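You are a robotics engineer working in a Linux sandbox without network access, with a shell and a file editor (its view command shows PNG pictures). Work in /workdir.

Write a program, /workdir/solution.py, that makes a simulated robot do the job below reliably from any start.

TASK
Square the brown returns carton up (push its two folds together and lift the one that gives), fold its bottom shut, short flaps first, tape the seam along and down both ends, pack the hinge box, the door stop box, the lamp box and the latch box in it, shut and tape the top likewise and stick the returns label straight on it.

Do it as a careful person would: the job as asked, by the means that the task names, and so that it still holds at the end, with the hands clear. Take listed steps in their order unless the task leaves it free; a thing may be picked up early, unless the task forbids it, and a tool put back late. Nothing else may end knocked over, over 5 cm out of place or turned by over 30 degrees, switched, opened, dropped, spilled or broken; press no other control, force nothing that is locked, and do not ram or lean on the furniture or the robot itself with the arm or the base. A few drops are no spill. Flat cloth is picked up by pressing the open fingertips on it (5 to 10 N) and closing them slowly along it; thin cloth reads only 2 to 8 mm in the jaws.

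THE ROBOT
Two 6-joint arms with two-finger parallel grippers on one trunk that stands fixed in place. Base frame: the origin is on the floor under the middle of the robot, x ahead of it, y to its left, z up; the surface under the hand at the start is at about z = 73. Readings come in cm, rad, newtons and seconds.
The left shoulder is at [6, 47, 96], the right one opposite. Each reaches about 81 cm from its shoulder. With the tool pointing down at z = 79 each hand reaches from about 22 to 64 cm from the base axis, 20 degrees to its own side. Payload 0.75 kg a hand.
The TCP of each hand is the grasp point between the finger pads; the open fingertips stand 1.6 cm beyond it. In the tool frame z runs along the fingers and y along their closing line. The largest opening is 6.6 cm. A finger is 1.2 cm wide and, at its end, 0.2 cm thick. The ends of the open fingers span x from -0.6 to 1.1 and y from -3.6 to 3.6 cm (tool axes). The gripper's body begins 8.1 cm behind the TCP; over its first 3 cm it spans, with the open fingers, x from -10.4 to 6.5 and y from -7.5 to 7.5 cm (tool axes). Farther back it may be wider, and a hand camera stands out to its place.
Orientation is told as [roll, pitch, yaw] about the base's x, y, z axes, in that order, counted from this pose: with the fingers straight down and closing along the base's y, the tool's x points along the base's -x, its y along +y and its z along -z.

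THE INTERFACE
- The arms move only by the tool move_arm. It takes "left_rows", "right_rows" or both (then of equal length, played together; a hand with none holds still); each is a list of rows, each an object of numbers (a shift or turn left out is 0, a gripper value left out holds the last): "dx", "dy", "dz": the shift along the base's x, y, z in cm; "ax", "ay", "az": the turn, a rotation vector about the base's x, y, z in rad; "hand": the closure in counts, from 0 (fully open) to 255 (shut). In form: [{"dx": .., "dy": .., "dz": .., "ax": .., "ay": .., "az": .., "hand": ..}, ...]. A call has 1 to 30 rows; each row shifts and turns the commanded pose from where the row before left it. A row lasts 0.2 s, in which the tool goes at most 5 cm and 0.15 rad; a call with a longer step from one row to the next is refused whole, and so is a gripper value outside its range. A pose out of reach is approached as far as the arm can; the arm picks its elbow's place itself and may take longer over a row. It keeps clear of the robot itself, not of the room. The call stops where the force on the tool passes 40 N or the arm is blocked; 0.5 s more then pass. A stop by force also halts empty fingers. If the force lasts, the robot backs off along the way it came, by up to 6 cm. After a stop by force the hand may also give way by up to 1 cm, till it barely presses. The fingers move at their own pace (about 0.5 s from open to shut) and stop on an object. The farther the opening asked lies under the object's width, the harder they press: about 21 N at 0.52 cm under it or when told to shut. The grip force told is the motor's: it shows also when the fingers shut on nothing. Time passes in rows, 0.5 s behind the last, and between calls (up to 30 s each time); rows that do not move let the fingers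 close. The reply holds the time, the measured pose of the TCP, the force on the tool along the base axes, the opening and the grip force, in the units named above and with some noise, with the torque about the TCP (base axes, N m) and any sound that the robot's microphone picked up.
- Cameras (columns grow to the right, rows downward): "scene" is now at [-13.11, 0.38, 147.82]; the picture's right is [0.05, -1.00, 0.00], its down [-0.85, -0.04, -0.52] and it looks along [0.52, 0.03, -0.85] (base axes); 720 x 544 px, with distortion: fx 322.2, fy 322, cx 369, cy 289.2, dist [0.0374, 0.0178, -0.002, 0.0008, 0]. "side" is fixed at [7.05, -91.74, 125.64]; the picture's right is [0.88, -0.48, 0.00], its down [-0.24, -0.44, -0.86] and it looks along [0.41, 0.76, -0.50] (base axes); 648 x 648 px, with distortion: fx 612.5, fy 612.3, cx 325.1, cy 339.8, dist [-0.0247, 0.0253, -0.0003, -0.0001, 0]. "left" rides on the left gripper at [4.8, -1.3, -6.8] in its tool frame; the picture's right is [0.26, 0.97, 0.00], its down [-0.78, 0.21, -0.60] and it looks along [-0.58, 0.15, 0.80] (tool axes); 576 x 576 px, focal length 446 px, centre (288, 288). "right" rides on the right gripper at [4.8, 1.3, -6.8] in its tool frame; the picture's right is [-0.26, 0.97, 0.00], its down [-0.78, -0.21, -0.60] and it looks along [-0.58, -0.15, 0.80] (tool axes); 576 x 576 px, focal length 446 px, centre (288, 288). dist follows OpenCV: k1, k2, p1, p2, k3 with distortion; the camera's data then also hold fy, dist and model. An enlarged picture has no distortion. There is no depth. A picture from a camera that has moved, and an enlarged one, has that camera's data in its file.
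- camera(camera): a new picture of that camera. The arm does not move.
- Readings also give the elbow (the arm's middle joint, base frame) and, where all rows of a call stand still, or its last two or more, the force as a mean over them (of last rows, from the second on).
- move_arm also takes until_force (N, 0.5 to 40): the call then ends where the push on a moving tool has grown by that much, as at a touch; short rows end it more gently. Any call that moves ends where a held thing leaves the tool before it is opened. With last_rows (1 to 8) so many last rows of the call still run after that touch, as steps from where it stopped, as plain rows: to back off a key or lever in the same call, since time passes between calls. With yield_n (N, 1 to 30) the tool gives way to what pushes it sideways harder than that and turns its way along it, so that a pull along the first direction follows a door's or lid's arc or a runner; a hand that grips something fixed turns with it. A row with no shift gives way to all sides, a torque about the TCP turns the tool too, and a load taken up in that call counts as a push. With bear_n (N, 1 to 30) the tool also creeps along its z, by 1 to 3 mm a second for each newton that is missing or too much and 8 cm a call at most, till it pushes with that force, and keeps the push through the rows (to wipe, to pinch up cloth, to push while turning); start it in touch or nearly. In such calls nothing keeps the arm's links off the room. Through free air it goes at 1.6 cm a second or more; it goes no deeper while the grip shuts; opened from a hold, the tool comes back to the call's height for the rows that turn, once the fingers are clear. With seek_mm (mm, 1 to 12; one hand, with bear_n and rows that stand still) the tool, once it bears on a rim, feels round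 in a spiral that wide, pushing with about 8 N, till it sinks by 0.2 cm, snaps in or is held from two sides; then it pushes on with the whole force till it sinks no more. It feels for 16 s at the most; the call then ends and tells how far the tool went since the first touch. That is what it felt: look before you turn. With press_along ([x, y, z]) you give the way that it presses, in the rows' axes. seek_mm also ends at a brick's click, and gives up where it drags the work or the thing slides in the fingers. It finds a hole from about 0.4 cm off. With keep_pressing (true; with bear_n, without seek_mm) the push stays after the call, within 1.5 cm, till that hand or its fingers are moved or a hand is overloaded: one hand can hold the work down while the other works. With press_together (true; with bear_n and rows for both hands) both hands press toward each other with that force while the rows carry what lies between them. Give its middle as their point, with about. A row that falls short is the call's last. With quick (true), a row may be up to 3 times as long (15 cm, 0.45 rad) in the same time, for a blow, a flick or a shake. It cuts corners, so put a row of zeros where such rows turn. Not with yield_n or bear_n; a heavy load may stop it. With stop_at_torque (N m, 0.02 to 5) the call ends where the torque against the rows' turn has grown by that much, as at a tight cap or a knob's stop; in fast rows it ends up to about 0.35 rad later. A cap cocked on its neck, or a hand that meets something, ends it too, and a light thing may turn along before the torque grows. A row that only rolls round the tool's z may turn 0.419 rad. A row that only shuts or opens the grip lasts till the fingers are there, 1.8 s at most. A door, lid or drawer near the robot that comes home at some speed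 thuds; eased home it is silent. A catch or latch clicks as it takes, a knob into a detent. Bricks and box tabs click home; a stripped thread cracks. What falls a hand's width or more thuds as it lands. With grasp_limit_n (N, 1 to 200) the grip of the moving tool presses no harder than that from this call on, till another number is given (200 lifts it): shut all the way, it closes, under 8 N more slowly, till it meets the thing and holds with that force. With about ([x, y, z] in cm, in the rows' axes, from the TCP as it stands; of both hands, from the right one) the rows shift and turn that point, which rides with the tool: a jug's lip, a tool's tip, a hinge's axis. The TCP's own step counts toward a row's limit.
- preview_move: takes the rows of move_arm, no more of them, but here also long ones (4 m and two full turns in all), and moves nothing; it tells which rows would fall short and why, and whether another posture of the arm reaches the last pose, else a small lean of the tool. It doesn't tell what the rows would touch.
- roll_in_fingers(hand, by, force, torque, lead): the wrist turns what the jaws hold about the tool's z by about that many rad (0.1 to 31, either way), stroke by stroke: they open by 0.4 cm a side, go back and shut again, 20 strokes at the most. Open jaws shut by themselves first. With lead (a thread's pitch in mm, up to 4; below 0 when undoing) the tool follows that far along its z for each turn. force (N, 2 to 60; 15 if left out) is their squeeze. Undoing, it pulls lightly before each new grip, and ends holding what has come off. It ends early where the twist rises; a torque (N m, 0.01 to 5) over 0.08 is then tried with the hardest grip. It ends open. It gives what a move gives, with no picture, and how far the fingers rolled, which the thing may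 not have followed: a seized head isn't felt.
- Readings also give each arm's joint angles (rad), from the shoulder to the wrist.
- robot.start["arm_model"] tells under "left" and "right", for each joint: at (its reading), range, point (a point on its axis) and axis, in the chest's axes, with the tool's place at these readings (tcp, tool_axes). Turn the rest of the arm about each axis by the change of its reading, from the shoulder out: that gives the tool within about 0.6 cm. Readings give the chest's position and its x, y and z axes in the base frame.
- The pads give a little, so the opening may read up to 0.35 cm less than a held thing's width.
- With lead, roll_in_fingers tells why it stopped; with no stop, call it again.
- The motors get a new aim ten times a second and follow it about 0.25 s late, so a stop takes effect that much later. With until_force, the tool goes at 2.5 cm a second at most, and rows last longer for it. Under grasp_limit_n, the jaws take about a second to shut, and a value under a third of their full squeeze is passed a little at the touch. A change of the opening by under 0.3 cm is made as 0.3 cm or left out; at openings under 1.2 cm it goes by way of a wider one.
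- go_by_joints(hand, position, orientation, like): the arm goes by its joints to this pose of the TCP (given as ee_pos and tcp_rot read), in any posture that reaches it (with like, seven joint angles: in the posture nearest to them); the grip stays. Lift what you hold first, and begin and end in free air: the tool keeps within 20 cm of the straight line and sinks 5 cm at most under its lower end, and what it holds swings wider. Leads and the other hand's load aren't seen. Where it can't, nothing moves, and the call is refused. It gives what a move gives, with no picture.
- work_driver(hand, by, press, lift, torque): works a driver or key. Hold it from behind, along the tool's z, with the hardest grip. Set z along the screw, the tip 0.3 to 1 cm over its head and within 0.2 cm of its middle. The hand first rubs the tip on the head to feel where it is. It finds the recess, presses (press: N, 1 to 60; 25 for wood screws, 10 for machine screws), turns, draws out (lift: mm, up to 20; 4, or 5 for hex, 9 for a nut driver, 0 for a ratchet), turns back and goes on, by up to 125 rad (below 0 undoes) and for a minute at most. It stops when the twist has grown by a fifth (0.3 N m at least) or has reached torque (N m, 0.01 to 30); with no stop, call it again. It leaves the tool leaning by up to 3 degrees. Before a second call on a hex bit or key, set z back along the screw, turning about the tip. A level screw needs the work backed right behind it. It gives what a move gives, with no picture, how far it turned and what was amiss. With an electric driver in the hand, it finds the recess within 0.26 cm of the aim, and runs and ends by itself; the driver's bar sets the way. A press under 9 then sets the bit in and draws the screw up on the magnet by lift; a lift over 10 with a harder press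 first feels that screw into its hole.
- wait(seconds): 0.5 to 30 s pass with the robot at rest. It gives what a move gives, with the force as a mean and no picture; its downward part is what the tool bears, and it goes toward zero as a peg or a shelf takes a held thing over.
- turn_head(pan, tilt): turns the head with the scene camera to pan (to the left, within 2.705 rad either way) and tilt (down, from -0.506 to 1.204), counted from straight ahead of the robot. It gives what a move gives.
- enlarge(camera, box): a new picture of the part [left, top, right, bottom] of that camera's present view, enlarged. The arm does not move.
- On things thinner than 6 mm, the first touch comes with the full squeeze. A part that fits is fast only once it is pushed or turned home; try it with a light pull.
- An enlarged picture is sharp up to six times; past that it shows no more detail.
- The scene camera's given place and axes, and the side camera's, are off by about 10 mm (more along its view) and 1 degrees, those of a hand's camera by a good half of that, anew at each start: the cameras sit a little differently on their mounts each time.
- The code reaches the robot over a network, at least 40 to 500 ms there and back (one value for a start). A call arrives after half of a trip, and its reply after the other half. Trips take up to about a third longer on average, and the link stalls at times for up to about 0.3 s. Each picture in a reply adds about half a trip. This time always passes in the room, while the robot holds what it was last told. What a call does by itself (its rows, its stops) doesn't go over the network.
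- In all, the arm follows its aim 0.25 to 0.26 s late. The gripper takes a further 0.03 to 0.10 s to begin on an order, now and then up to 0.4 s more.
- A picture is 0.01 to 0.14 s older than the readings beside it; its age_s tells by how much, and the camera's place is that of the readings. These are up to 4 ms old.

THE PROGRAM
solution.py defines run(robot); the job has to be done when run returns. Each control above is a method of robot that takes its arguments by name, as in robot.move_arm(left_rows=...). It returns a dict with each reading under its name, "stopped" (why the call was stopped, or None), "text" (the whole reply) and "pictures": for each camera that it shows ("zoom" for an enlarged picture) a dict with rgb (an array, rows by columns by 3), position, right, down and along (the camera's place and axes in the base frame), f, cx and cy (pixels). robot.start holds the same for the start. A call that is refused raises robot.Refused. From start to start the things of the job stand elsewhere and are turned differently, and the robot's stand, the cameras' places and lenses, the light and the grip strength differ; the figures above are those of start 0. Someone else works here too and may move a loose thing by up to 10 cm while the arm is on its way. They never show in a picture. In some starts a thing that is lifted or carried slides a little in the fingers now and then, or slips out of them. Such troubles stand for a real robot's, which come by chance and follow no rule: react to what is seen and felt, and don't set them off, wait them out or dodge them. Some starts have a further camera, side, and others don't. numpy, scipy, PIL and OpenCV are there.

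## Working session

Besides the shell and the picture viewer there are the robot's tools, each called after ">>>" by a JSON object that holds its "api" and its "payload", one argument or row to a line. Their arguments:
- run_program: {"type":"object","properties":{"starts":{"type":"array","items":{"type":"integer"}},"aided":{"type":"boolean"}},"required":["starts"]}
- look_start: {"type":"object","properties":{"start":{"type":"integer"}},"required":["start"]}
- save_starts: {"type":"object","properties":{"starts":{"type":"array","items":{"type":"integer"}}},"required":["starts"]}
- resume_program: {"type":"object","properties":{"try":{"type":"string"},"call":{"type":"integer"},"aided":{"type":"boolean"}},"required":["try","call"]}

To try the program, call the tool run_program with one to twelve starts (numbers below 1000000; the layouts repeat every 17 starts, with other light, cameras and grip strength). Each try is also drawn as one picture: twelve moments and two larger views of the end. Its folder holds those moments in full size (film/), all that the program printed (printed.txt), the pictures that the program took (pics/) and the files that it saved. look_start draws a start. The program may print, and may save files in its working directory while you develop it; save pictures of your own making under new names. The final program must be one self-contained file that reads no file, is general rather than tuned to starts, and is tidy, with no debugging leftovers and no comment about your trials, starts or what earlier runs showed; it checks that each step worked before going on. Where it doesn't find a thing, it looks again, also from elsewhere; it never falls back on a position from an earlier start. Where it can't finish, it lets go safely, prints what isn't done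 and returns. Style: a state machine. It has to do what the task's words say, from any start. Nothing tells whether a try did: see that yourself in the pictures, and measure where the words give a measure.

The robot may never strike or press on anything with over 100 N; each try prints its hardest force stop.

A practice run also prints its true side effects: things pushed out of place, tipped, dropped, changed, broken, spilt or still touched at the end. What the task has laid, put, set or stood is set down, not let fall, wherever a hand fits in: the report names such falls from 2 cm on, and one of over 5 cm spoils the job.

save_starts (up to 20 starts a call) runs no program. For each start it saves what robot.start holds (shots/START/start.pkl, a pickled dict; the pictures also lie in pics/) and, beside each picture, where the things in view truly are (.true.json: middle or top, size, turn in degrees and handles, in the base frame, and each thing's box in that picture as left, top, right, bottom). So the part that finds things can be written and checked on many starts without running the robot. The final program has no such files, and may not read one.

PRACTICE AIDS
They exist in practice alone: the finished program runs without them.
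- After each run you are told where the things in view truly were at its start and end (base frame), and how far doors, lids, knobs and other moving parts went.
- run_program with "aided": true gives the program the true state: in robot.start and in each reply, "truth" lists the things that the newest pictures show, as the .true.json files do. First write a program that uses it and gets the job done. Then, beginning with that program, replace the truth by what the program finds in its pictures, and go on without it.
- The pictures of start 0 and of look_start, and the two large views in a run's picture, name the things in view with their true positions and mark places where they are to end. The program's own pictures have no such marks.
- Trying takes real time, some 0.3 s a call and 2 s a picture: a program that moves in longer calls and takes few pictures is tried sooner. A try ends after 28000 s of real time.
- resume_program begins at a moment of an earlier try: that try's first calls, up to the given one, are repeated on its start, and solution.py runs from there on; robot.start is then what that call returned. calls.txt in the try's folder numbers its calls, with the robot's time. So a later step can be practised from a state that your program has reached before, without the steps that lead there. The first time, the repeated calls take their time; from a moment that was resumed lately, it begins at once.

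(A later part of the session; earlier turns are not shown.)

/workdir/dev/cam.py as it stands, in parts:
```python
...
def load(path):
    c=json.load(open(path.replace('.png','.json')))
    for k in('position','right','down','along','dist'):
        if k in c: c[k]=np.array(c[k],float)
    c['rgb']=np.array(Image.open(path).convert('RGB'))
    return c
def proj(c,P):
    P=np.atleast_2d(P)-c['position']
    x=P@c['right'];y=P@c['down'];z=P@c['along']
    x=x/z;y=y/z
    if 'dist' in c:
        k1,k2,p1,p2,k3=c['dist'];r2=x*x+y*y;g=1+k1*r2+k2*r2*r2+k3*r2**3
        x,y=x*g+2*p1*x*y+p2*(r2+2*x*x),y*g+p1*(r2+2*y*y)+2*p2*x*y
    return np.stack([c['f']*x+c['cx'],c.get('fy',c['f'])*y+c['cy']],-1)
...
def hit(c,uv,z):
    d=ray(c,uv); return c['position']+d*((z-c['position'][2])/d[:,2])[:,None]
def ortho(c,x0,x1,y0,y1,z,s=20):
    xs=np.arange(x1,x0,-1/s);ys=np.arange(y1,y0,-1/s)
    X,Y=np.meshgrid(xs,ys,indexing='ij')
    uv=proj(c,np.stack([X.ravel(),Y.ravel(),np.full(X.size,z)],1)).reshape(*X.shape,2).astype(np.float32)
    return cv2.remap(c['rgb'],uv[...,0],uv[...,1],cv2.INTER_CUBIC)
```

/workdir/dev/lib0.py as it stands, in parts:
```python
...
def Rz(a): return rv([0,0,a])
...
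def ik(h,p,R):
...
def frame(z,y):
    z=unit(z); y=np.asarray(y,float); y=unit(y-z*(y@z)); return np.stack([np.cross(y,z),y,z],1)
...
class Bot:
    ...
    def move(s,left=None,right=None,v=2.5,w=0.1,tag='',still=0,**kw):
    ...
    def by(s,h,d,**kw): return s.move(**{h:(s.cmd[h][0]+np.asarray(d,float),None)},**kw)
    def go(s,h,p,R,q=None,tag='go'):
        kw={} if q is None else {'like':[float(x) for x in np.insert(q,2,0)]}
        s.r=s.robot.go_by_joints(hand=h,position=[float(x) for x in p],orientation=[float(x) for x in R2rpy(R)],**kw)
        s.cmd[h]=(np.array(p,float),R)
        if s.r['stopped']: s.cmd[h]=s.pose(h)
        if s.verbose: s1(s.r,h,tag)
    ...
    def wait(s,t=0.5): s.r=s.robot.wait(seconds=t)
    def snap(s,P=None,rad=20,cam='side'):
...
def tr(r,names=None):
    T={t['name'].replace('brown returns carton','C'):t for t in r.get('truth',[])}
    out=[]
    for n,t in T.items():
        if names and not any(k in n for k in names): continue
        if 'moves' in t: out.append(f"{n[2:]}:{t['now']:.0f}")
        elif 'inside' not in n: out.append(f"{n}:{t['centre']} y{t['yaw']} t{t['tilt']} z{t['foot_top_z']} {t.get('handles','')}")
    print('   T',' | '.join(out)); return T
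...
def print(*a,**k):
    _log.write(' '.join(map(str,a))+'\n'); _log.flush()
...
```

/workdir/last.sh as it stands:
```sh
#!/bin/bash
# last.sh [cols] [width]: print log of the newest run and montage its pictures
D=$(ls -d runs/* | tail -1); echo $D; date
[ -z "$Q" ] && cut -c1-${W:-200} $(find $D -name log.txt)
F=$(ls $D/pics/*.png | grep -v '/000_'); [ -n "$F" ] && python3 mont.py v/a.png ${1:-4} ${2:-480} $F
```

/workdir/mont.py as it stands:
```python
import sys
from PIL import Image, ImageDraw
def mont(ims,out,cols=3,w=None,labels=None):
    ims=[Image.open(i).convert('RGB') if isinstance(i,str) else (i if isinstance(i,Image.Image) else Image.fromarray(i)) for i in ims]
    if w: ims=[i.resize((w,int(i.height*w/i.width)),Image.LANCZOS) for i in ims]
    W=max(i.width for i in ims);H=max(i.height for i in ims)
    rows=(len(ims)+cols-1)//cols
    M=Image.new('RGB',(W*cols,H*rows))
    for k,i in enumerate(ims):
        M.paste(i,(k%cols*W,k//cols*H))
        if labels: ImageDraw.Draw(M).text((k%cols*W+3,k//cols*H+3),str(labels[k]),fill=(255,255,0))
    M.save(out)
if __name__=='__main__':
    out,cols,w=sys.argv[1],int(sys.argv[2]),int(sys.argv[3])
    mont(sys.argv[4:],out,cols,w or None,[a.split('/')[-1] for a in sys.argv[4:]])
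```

>>> {"api": "resume_program", "payload": {
  "try": "006_start0",
  "call": 9,
  "aided": true
}}

```text
start 0: the program ran to its end; ended at 86 s after 28 calls; force stops 0; side effects: returns gun is still touched; picture: runs/007_start0/film.png
truly, at the start (base frame, cm): brown returns carton middle [37.9, -21.5, 73.2], turned -76.0 degrees; hinge box middle [30.6, 16.3, 74.9], turned -87.0 degrees; brown returns carton inside top [33.5, -22.6, 81.8], turned -76.0 degrees; door stop box middle [31.1, 6.1, 75.4], turned -87.0 degrees; lamp box middle [38.4, 16.7, 76.3], turned -87.0 degrees; latch box middle [39.1, 6.6, 75.1], turned -87.0 degrees; returns label middle [50.4, 1.5, 80.5], turned -61.0 degrees; brown returns carton left wall middle [37.0, -18.1, 73.9], turned to 2.0 degrees (shut 90.0, open 0.0); brown returns carton left bottom flap middle [28.3, -20.2, 73.9], turned to 0.0 degrees (shut 90.0, open 0.0); brown returns carton front bottom flap middle [28.8, -23.7, 73.2], turned to 0.0 degrees (shut 90.0, open 0.0); brown returns carton left top flap middle [45.8, -16.0, 73.9], turned to 0.0 degrees (shut 90.0, open 0.0); brown returns carton front top flap middle [47.0, -19.3, 73.2], turned to 0.0 degrees (shut 90.0, open 0.0); spares tray middle [34.9, 11.3, 73.6], turned -87.0 degrees; label feeder middle [52.7, 2.8, 76.7], turned -61.0 degrees; brown returns carton back wall middle [41.9, -38.1, 74.2], turned to 178.0 degrees (shut 90.0, open 0.0); brown returns carton back bottom flap middle [32.7, -40.3, 74.2], turned to 0.0 degrees (shut 90.0, open 0.0)
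truly, at the end (base frame, cm): brown returns carton middle [37.9, -21.5, 73.2], turned -76.0 degrees; hinge box middle [30.6, 16.3, 74.9], turned -87.0 degrees; brown returns carton inside top [33.5, -22.6, 81.8], turned -76.0 degrees; door stop box middle [31.1, 6.1, 75.4], turned -87.0 degrees; lamp box middle [38.4, 16.7, 76.3], turned -87.0 degrees; latch box middle [39.1, 6.6, 75.1], turned -87.0 degrees; returns label middle [50.4, 1.5, 80.5], turned -61.0 degrees; blue tape gun middle [23.3, -22.1, 91.9], turned 12.0 degrees; brown returns carton left bottom flap middle [28.3, -20.2, 73.8], turned to 0.3 degrees (shut 90.0, open 0.0); brown returns carton front bottom flap middle [28.7, -23.7, 73.2], turned to 0.0 degrees (shut 90.0, open 0.0); brown returns carton left wall middle [37.0, -18.1, 73.9], turned to 2.0 degrees (shut 90.0, open 0.0); brown returns carton back bottom flap middle [32.7, -40.3, 74.2], turned to 0.0 degrees (shut 90.0, open 0.0); brown returns carton right bottom flap middle [33.9, -43.6, 73.5], turned to -0.0 degrees (shut 90.0, open 0.0); brown returns carton back wall middle [41.9, -38.1, 74.2], turned to 178.0 degrees (shut 90.0, open 0.0); brown returns carton left top flap middle [45.8, -16.0, 73.9], turned to 0.0 degrees (shut 90.0, open 0.0); spares tray middle [34.9, 11.3, 73.6], turned -87.0 degrees
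truly, parts that move: brown returns carton left wall turns from 90 (shut) to 0 (open) degrees: 2 at the start, 2 to 2 on the way, 2 at the end; brown returns carton left bottom flap turns from 90 (shut) to 0 (open) degrees: 0 at the start, 0 to 0.4 on the way, 0.3 at the end; brown returns carton front bottom flap turns from 90 (shut) to 0 (open) degrees: 0 at the start, 0 to 0 on the way, 0 at the end; brown returns carton left top flap turns from 90 (shut) to 0 (open) degrees: 0 at the start, 0 to 0 on the way, 0 at the end; brown returns carton front top flap turns from 90 (shut) to 0 (open) degrees: 0 at the start, 0 to 0 on the way, 0 at the end; brown returns carton back wall turns from 90 (shut) to 0 (open) degrees: 178 at the start, 178 to 178 on the way, 178 at the end; brown returns carton back bottom flap turns from 90 (shut) to 0 (open) degrees: 0 at the start, 0 to 0 on the way, 0 at the end; brown returns carton back top flap turns from 90 (shut) to 0 (open) degrees: 0 at the start, 0 to 0 on the way, 0 at the end
```

```bash
cd /workdir; ./last.sh 3 450
```

```text
runs/007_start0
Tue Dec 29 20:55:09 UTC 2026
up t=26.8 r p[40.29, -16.72, 100.73] r[-0.012, 0.913, -1.348] F[-7.7, -2.9, -6.2] T[0.09, -0.02, -0.05] w2.18 g20.5 
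touch t=31.6 r p[40.52, -16.57, 94.22] r[-0.009, 0.92, -1.354] F[-0.1, -0.3, -1.6] T[0.1, 0.08, -0.03] w2.18 g21.3 stopped in row 21 (right hand): the force on the tool changed by as much as was asked
press t=33.2 r p[40.6, -16.37, 94.22] r[0.007, 0.927, -1.34] F[0.7, 0.2, 5.1] T[-0.19, 0.4, -0.03] w2.18 g21.1 
   T blue tape gun:[42.4, -16.8, 89.3] y-101.0 t87 z[73.7, 104.9] [[40.9, -16.9, 98.7]]
drag t=35.7 r p[38.13, -17.03, 94.17] r[0.002, 0.937, -1.353] F[6.6, 2.1, 6.1] T[0.0, 0.36, 0.01] w2.18 g21.0 
drag t=37.9 r p[35.2, -17.83, 94.16] r[0.0, 0.934, -1.354] F[7.0, 1.1, 4.6] T[-0.01, 0.35, 0.03] w2.18 g21.4 
drag t=40.0 r p[32.16, -18.49, 94.12] r[-0.003, 0.93, -1.353] F[5.4, 2.6, 2.7] T[0.02, 0.3, -0.03] w2.18 g21.1 
raise t=43.3 r p[31.53, -18.82, 97.47] r[-0.04, 0.909, -1.367] F[-0.5, -0.3, -8.8] T[0.08, -0.02, -0.04] w2.18 g21.0 
   T blue tape gun:[33.3, -19.5, 92.5] y-111.0 t86 z[76.7, 108.4] [[31.9, -19.2, 102.0]]
up t=47.0 r p[50.04, -13.76, 95.51] r[-0.822, 0.707, -1.934] F[-17.2, -5.5, -5.4] T[0.07, -0.24, 0.0] w2.18 g21.1 
touch t=51.6 r p[50.16, -13.74, 89.18] r[-0.822, 0.714, -1.939] F[-1.1, -0.7, -1.8] T[0.13, -0.08, -0.09] w2.18 g20.9 stopped in row 20 (right hand): the force on the tool changed by as much as was as
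press t=53.2 r p[50.13, -13.76, 89.15] r[-0.824, 0.712, -1.939] F[-0.3, 0.4, 1.9] T[-0.22, 0.33, 0.07] w2.18 g21.1 
   T blue tape gun:[49.0, -15.1, 84.0] y-160.0 t89 z[67.8, 100.2] [[52.7, -13.7, 92.7]]
drag t=55.5 r p[47.32, -14.69, 88.02] r[-0.857, 0.696, -1.97] F[12.7, 4.2, -2.8] T[-0.15, 0.51, -0.05] w2.2 g20.5 
drag t=57.7 r p[44.56, -15.49, 88.05] r[-0.852, 0.698, -1.969] F[11.4, 3.8, -5.2] T[-0.06, 0.39, -0.05] w2.2 g20.4 
drag t=59.9 r p[41.79, -16.27, 88.1] r[-0.845, 0.698, -1.962] F[10.6, 3.5, -4.4] T[-0.1, 0.27, 0.02] w2.2 g21.6 
raise t=63.1 r p[41.47, -16.32, 92.38] r[-0.848, 0.696, -1.955] F[-0.7, -0.7, -8.6] T[0.17, -0.2, -0.1] w2.18 g20.5 
   T blue tape gun:[40.2, -17.7, 87.3] y-161.0 t90 z[71.3, 103.4] [[44.1, -16.3, 95.9]]
up t=68.8 r p[27.04, -20.18, 97.55] r[1.002, 0.597, -0.588] F[6.8, 2.0, -3.9] T[-0.02, 0.41, 0.06] w2.16 g21.2 
touch t=73.5 r p[26.99, -20.27, 91.15] r[1.017, 0.578, -0.574] F[1.9, 0.4, -4.2] T[0.2, -0.31, 0.07] w2.16 g20.8 stopped in row 20 (right hand): the force on the tool changed by as much as was asked; 
press t=75.1 r p[27.09, -20.12, 90.95] r[1.035, 0.576, -0.565] F[-0.1, -1.5, 4.2] T[-0.1, -0.2, -0.03] w2.16 g21.5 
   T blue tape gun:[32.6, -19.3, 88.6] y13.0 t88 z[73.5, 103.6] [[24.8, -21.2, 93.6]]
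drag t=77.6 r p[24.41, -20.74, 90.83] r[1.033, 0.576, -0.565] F[4.4, 1.4, -1.2] T[-0.04, -0.32, 0.03] w2.16 g20.9 
drag t=79.9 r p[21.65, -21.53, 90.83] r[1.029, 0.579, -0.569] F[5.6, 0.8, -2.6] T[0.14, -0.18, 0.09] w2.16 g20.9 
drag t=82.2 r p[18.59, -22.29, 90.82] r[1.028, 0.581, -0.571] F[5.2, 1.5, -3.7] T[0.11, -0.1, 0.11] w2.16 g21.3 
raise t=85.4 r p[17.93, -22.83, 94.51] r[0.99, 0.59, -0.588] F[-0.6, 0.3, -8.5] T[0.1, 0.24, 0.06] w2.16 g20.9 
   T blue tape gun:[23.3, -22.1, 91.9] y12.0 t88 z[76.4, 107.3] [[15.7, -23.9, 97.3]]
```

View /workdir/v/a.png

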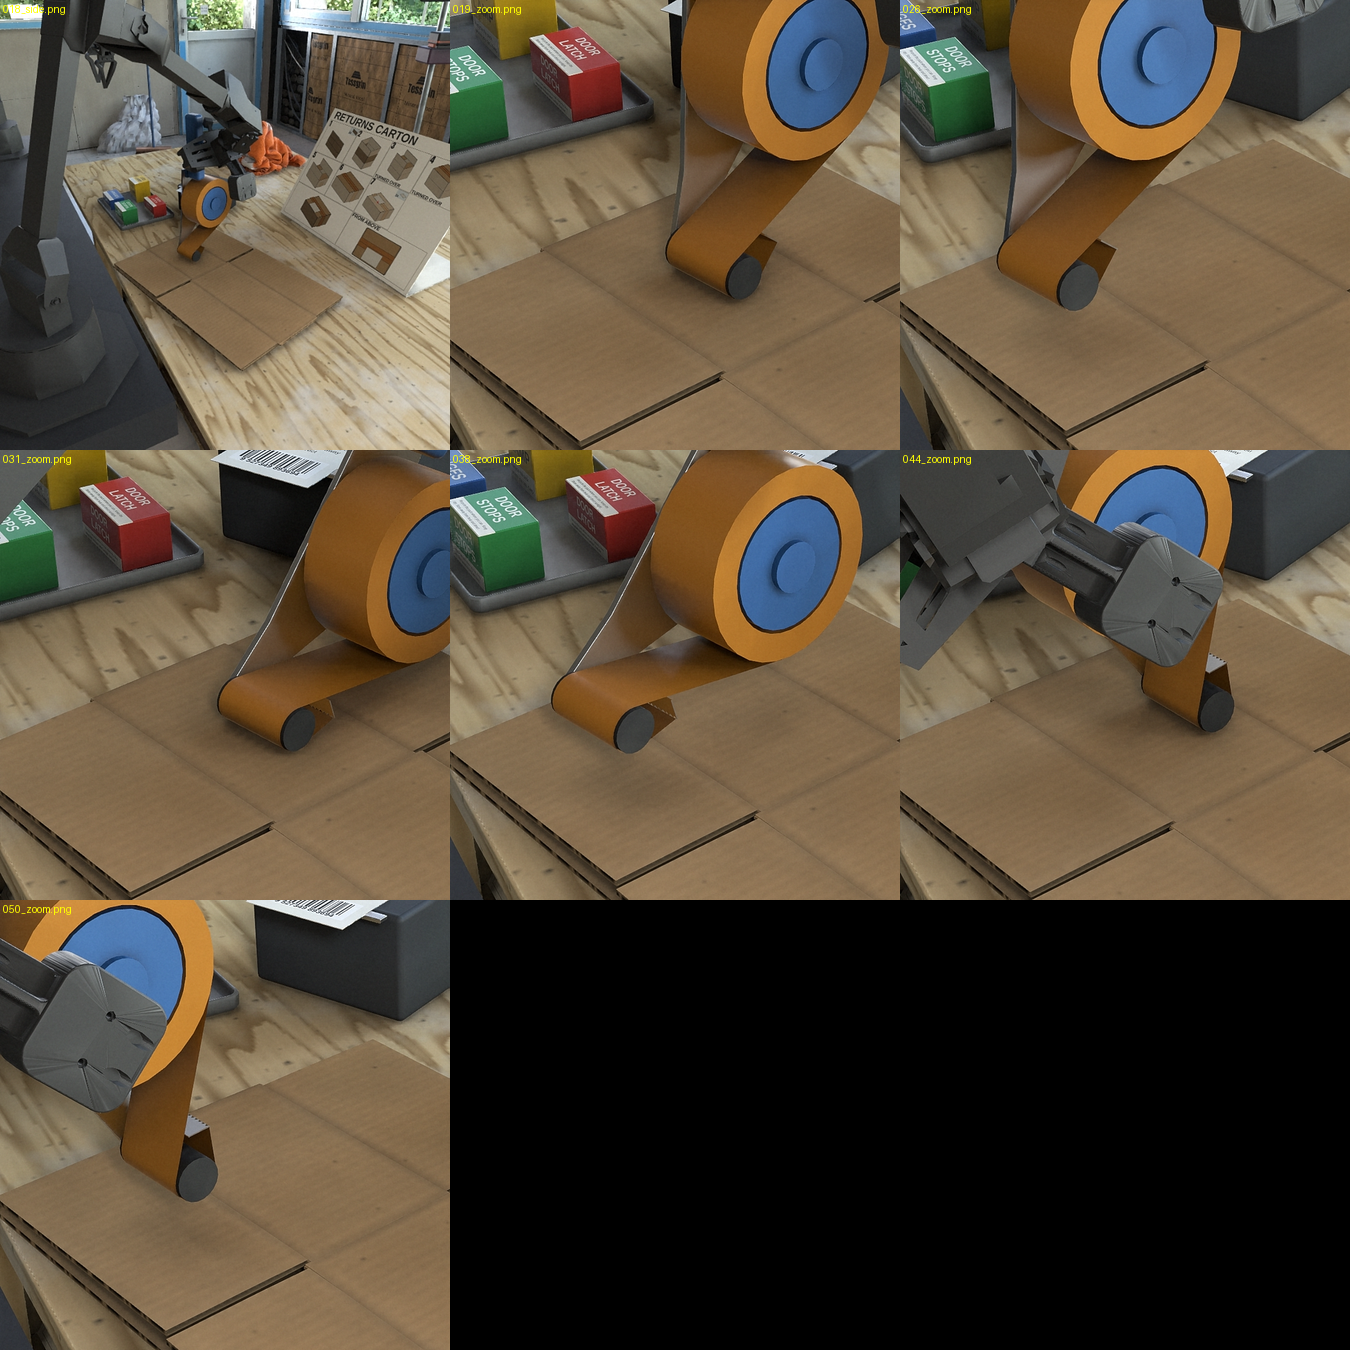

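```bash
cd /workdir; cat >> dev/lib0.py <<'E'
def tip(pt,R): return np.asarray(pt,float)-1.6*R[:,2],R
def sn(a): return np.sin(np.radians(a))
def cs(a): return np.cos(np.radians(a))
E
cat > dev/e1.py <<'E'
def run(robot):
    b=Bot(robot)
    e=Rz(np.radians(-76))@X; n=np.cross(Z,e); C=np.array([37.9,-21.5,73.])
    L=C-12*e; A=C+12*e
    RL=frame(sn(35)*e-cs(35)*Z,n); RR=frame(-sn(35)*e-cs(35)*Z,-n)
    print(ik('left',*tip(L,RL)),ik('right',*tip(A+17*e,RR)),RL[:,0],RR[:,0])
    b.go('left',*tip(L-1.5*e+12*Z,RL)); b.go('right',*tip(A+19*e+12*Z,RR))
    b.move(left=tip(L-1.5*e+2*Z,RL),right=tip(A+19*e+2*Z,RR))
    b.by('left',-4*Z,v=0.3,until_force=5); b.by('right',-4*Z,v=0.3,until_force=5)
    b.by('left',0.25*Z+1.0*e,v=0.4)
    b.by('right',0.25*Z,v=0.4)
    tr(b.snap(C+8*e,30),['wall'])
    b.by('right',-4*e,v=0.25,until_force=6); tr(b.r,['C'])
    b.snap(A+17*e,8)
    p0=b.cmd['right'][0]
    for a0,a1 in((0,10),(10,30),(30,50)):
        way=[(p0-16.6*(1-cs(a))*e-0.3*e+16.6*sn(a)*Z,None) for a in np.linspace(a0,a1,6)[1:]]
        b.move(right=way,v=0.6); tr(b.r,['C'])
    tr(b.snap(C+8*e,30),['wall'])
    b.by('right',8*e,v=1); tr(b.r,['C']);b.wait(2); tr(b.r,['C'])
    tr(b.snap(C+8*e,30),['wall'])
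E
cat dev/lib0.py dev/e1.py > solution.py
```

```text
(no output)
```

>>> {"api": "run_program", "payload": {
  "starts": [0],
  "aided": true
}}

```text
start 0: the program ran to its end; ended at 25 s after 17 calls; force stops 0; side effects: none; picture: runs/008_start0/film.png
truly, at the start (base frame, cm): brown returns carton middle [37.9, -21.5, 73.2], turned -76.0 degrees; hinge box middle [30.6, 16.3, 74.9], turned -87.0 degrees; brown returns carton inside top [33.5, -22.6, 81.8], turned -76.0 degrees; door stop box middle [31.1, 6.1, 75.4], turned -87.0 degrees; lamp box middle [38.4, 16.7, 76.3], turned -87.0 degrees; latch box middle [39.1, 6.6, 75.1], turned -87.0 degrees; returns label middle [50.4, 1.5, 80.5], turned -61.0 degrees; brown returns carton left wall middle [37.0, -18.1, 73.9], turned to 2.0 degrees (shut 90.0, open 0.0); brown returns carton left bottom flap middle [28.3, -20.2, 73.9], turned to 0.0 degrees (shut 90.0, open 0.0); brown returns carton front bottom flap middle [28.8, -23.7, 73.2], turned to 0.0 degrees (shut 90.0, open 0.0); brown returns carton left top flap middle [45.8, -16.0, 73.9], turned to 0.0 degrees (shut 90.0, open 0.0); brown returns carton front top flap middle [47.0, -19.3, 73.2], turned to 0.0 degrees (shut 90.0, open 0.0); spares tray middle [34.9, 11.3, 73.6], turned -87.0 degrees; label feeder middle [52.7, 2.8, 76.7], turned -61.0 degrees; brown returns carton back wall middle [41.9, -38.1, 74.2], turned to 178.0 degrees (shut 90.0, open 0.0); brown returns carton back bottom flap middle [32.7, -40.3, 74.2], turned to 0.0 degrees (shut 90.0, open 0.0)
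truly, at the end (base frame, cm): brown returns carton middle [37.9, -21.5, 73.2], turned -76.0 degrees; hinge box middle [30.6, 16.3, 74.9], turned -87.0 degrees; brown returns carton inside top [33.5, -22.6, 81.8], turned -76.0 degrees; door stop box middle [31.1, 6.1, 75.4], turned -87.0 degrees; lamp box middle [38.4, 16.7, 76.3], turned -87.0 degrees; latch box middle [39.1, 6.6, 75.1], turned -87.0 degrees; returns label middle [50.4, 1.5, 80.5], turned -61.0 degrees; brown returns carton left wall middle [37.0, -18.1, 73.9], turned to 2.0 degrees (shut 90.0, open 0.0); brown returns carton left bottom flap middle [28.3, -20.2, 73.9], turned to 0.0 degrees (shut 90.0, open 0.0); brown returns carton left top flap middle [45.8, -16.0, 73.9], turned to 0.0 degrees (shut 90.0, open 0.0); blue tape gun middle [43.3, -64.5, 75.9], turned 17.0 degrees; brown returns carton front bottom flap middle [28.8, -23.7, 73.2], turned to 0.0 degrees (shut 90.0, open 0.0); brown returns carton front top flap middle [47.0, -19.3, 73.2], turned to 0.0 degrees (shut 90.0, open 0.0); spares tray middle [34.9, 11.3, 73.6], turned -87.0 degrees; brown returns carton right wall middle [42.7, -41.5, 73.5], turned to 2.0 degrees (shut 90.0, open 0.0); label feeder middle [52.7, 2.8, 76.7], turned -61.0 degrees
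truly, parts that move: brown returns carton left wall turns from 90 (shut) to 0 (open) degrees: 2 at the start, 2 to 2 on the way, 2 at the end; brown returns carton left bottom flap turns from 90 (shut) to 0 (open) degrees: 0 at the start, 0 to 0 on the way, 0 at the end; brown returns carton front bottom flap turns from 90 (shut) to 0 (open) degrees: 0 at the start, 0 to 0 on the way, 0 at the end; brown returns carton left top flap turns from 90 (shut) to 0 (open) degrees: 0 at the start, 0 to 0 on the way, 0 at the end; brown returns carton front top flap turns from 90 (shut) to 0 (open) degrees: 0 at the start, 0 to 0 on the way, 0 at the end; brown returns carton back wall turns from 90 (shut) to 0 (open) degrees: 178 at the start, 178 to 178 on the way, 178 at the end; brown returns carton back bottom flap turns from 90 (shut) to 0 (open) degrees: 0 at the start, 0 to 0 on the way, 0 at the end; brown returns carton right wall turns from 90 (shut) to 0 (open) degrees: 2 at the start, 2 to 2 on the way, 2 at the end
```

```bash
cd /workdir; ./last.sh 4 480
```

```text
runs/008_start0
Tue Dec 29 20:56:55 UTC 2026
[array([ 1.05,  0.95,  1.27,  0.46,  0.37, -0.66]), array([ 1.05,  0.95,  1.27, -2.69, -0.37,  2.48])] [array([-0.34,  0.76,  1.68,  0.56,  1.14, -2.5 ]), array([-0.34,  0.76,  1.68, -2.58, -1.14,  0.
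go t=2.1 l p[34.53, -7.17, 85.64] r[-0.007, -0.595, -1.318] F[0.4, -1.1, 1.8] T[0.12, 0.04, -0.01] w6.6 g0.0 
go t=5.1 r p[45.57, -52.39, 85.98] r[0.014, -0.606, 1.808] F[2.0, -0.8, 1.7] T[-0.03, 0.14, 0.0] w6.6 g0.1 
 t=6.5 l p[34.29, -6.87, 75.56] r[-0.009, -0.594, -1.321] F[0.2, -0.7, 2.4] T[0.09, 0.05, -0.04] w6.6 g0.1 
 t=6.5 r p[45.22, -52.31, 76.06] r[0.019, -0.611, 1.808] F[-3.3, 1.5, 5.4] T[-0.38, 0.0, -0.18] w6.6 g0.1 
 t=7.7 l p[34.22, -6.81, 75.14] r[-0.007, -0.586, -1.326] F[-1.3, 3.5, 1.0] T[-0.08, -0.19, -0.03] w6.6 g0.1 stopped in row 3 (left hand): the force on the tool changed by as much as was asked; the co
 t=9.0 r p[45.27, -52.32, 76.06] r[0.017, -0.611, 1.808] F[-1.9, 1.1, 2.9] T[-0.49, -0.18, -0.05] w6.6 g0.1 stopped in row 4 (right hand): the force on the tool changed by as much as was asked; the co
 t=10.2 l p[34.74, -7.6, 75.7] r[-0.003, -0.586, -1.323] F[-5.0, 9.1, 2.7] T[-0.06, -0.06, 0.01] w6.6 g0.0 
 t=11.0 r p[45.19, -52.31, 76.09] r[0.021, -0.612, 1.81] F[1.2, 0.4, -1.7] T[-0.03, -0.15, -0.01] w6.6 g0.0 
   T left wall:2 | right wall:2 | back wall:178
 t=12.5 r p[45.04, -52.12, 76.06] r[0.022, -0.613, 1.808] F[-2.8, 2.3, -0.6] T[-0.02, -0.08, -0.05] w6.6 g0.1 stopped in row 4 (right hand): the force on the tool changed by as much as was asked; the 
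   T C:[37.9, -21.5, 73.2] y-76.0 t0 z[73.0, 73.3]  | left wall:2 | right wall:2 | left bottom flap:0 | right bottom flap:-0 | left top flap:0 | right top flap:-0 | back wall:178 | front bottom flap:0
 t=14.4 r p[45.17, -51.98, 78.7] r[0.021, -0.613, 1.805] F[7.1, -2.6, -4.0] T[0.0, -0.12, -0.02] w6.6 g0.0 
   T C:[37.9, -21.5, 73.2] y-76.0 t0 z[73.0, 73.3]  | left wall:2 | right wall:2 | left bottom flap:0 | left top flap:0 | right bottom flap:-0 | back wall:178 | right top flap:-0 | front bottom flap:0
 t=17.0 r p[44.78, -50.05, 84.01] r[0.025, -0.609, 1.806] F[7.2, -2.7, -4.4] T[-0.1, -0.12, 0.1] w6.6 g0.2 
   T C:[37.9, -21.5, 73.2] y-76.0 t0 z[73.0, 73.3]  | left wall:2 | right wall:2 | left bottom flap:0 | left top flap:0 | back wall:178 | right top flap:-0 | right bottom flap:-0 | front bottom flap:0
 t=19.6 r p[44.13, -46.58, 88.66] r[0.024, -0.607, 1.806] F[7.7, -2.3, -1.4] T[-0.1, -0.11, 0.09] w6.6 g0.0 
   T C:[37.9, -21.5, 73.2] y-76.0 t0 z[73.0, 73.3]  | left wall:2 | left bottom flap:0 | left top flap:0 | right wall:2 | back wall:178 | front bottom flap:0 | front top flap:0 | right top flap:-0 | r
   T left wall:2 | right wall:2 | back wall:178
 t=22.0 r p[45.65, -53.8, 89.08] r[0.026, -0.613, 1.799] F[-7.0, 2.7, -0.4] T[-0.03, -0.04, -0.18] w6.6 g0.1 
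   T C:[37.9, -21.5, 73.2] y-76.0 t0 z[73.0, 73.3]  | left wall:2 | left bottom flap:0 | left top flap:0 | front bottom flap:0 | front top flap:0 | right wall:2
   T C:[37.9, -21.5, 73.2] y-76.0 t0 z[73.0, 73.3]  | left wall:2 | left bottom flap:0 | left top flap:0 | front bottom flap:0 | front top flap:0 | right wall:2
   T left wall:2 | right wall:2
```

View /workdir/v/a.png

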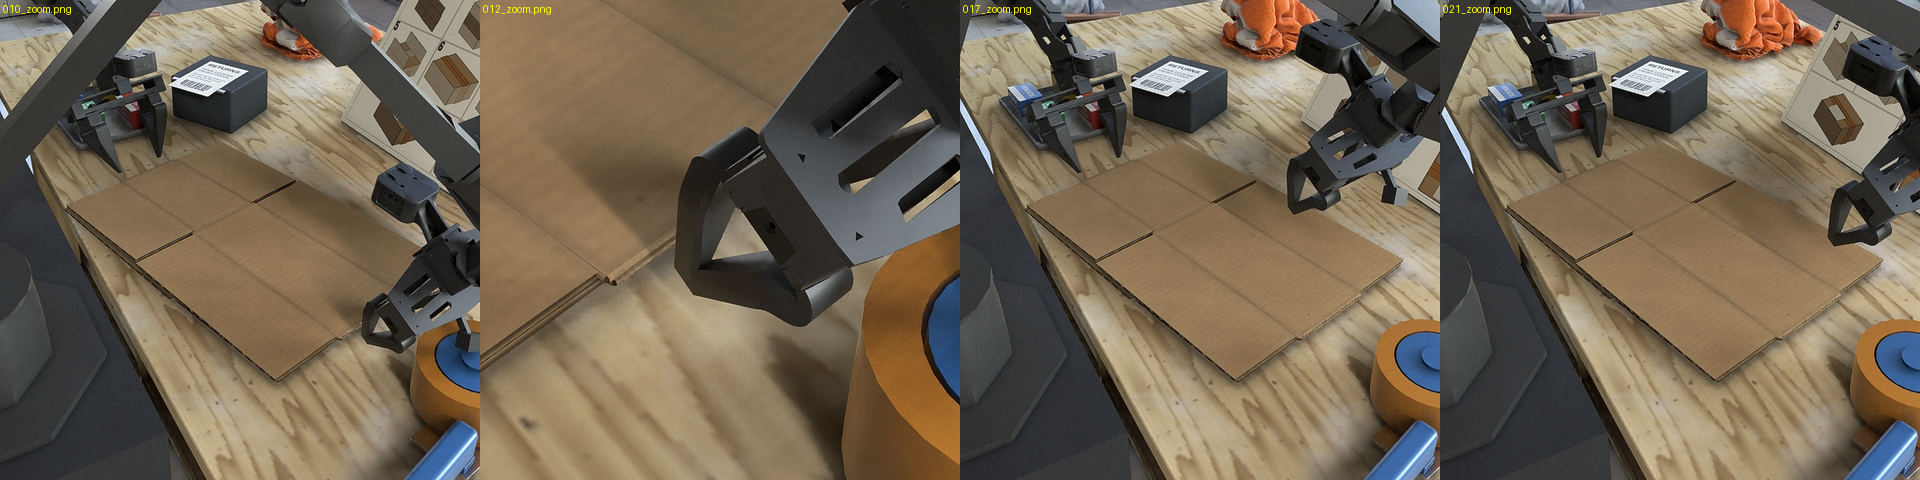

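```bash
cd /workdir; python3 - <<'E'
import sys; sys.path.insert(0,'dev')
from cam import *
from mont import mont
from scipy.spatial.transform import Rotation as Rot
DOWN=np.diag([-1.,1,-1])
ims=[]
for f,p,r,ax in [('011',[41.74,-29.9,89.52],[-0.011,0.01,-0.501],0),('004',[41.87,-29.91,89.81],[0.003,0.009,1.053],1),('008',[41.78,-29.95,89.59],[0.005,0.009,1.054],1)]:
    c=load(f'runs/004_start0/pics/{f}_zoom.png'); R=Rot.from_euler('xyz',r).as_matrix()@DOWN
    s=26; a=np.arange(-12,10,1/s); z=np.arange(-24,4,1/s); A,Zz=np.meshgrid(a,z)
    P=np.array(p)+A.reshape(-1,1)*R[:,ax]+Zz.reshape(-1,1)*R[:,2]
    uv=proj(c,P).reshape(*A.shape,2).astype(np.float32); o=cv2.remap(c['rgb'],uv[...,0],uv[...,1],cv2.INTER_CUBIC)
    o=(255*(o/255.)**0.6).astype(np.uint8)
    for k in range(-12,10,2): cv2.line(o,((k+12)*s,0),((k+12)*s,o.shape[0]),(255,255,0),1) if k==0 else None; cv2.putText(o,str(k),((k+12)*s-5,o.shape[0]-5),0,0.4,(255,0,0))
    for k in range(-24,4,2):
        cv2.putText(o,str(k),(0,(k+24)*s+4),0,0.4,(255,0,0))
        for j in range(-12,10,2): cv2.circle(o,((j+12)*s,(k+24)*s),1,(0,255,255),-1)
    ims.append(o)
mont(ims,'v/a.png',3)
E
```

```text
(no output)
```

View /workdir/v/a.png

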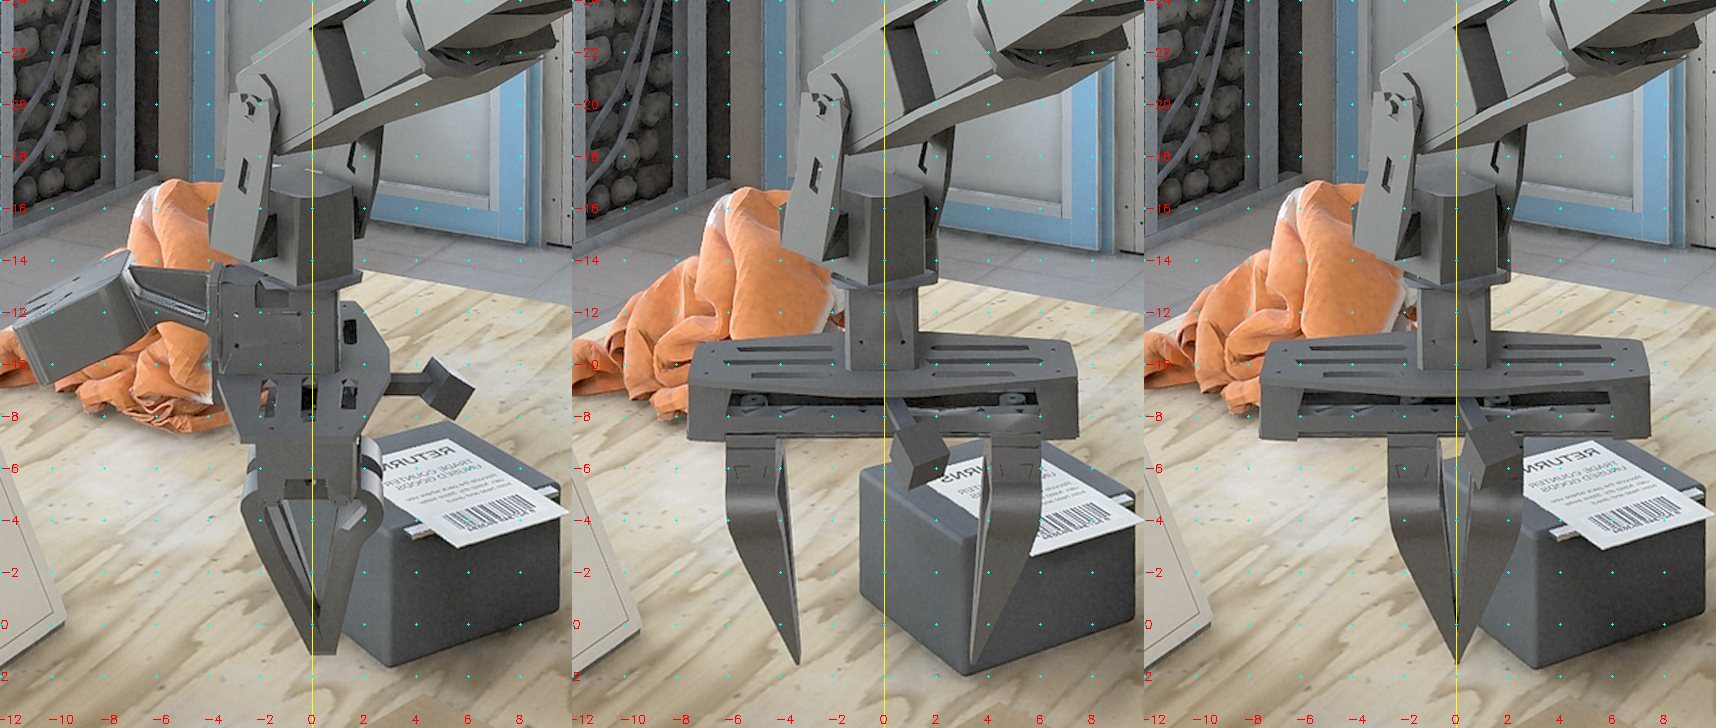

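```bash
cd /workdir
python3 - <<'E'
import sys; sys.path.insert(0,'dev')
from cam import *
from mont import mont
ims=[]
for s in [0,1,3,5,7,8,11,13]:
    c=load(f'shots/{s}/pics/000_scene.png'); k=3.4
    o=ortho(c,10,100,-85,50,73.3,k).copy()
    for x in range(10,100,10):
        cv2.putText(o,str(x),(0,int((100-x)*k)+4),0,0.35,(0,255,255))
        for y in range(-80,50,10): cv2.circle(o,(int((50-y)*k),int((100-x)*k)),1,(0,255,255),-1)
    for y in range(-80,50,20): cv2.putText(o,str(y),(int((50-y)*k)-8,10),0,0.35,(0,255,255))
    ims.append(o)
mont(ims,'v/a.png',4,labels=[0,1,3,5,7,8,11,13])
c=load('shots/0/pics/000_scene.png'); print(hit(c,[[200,311],[400,326],[520,334]],83.3))
c=load('shots/6/pics/000_scene.png'); print(hit(c,np.array([[1400-1200,821-453],[1600-1200,811-453]])*1.2,83.3))
E
```

```text
[[ 18.53042429  39.67689403  83.3       ]
 [ 17.0337517   -4.92214746  83.3       ]
 [ 16.47750558 -30.51169654  83.3       ]]
[[ 16.96394484  25.67795898  83.3       ]
 [ 16.83732006 -26.2716996   83.3       ]]
```

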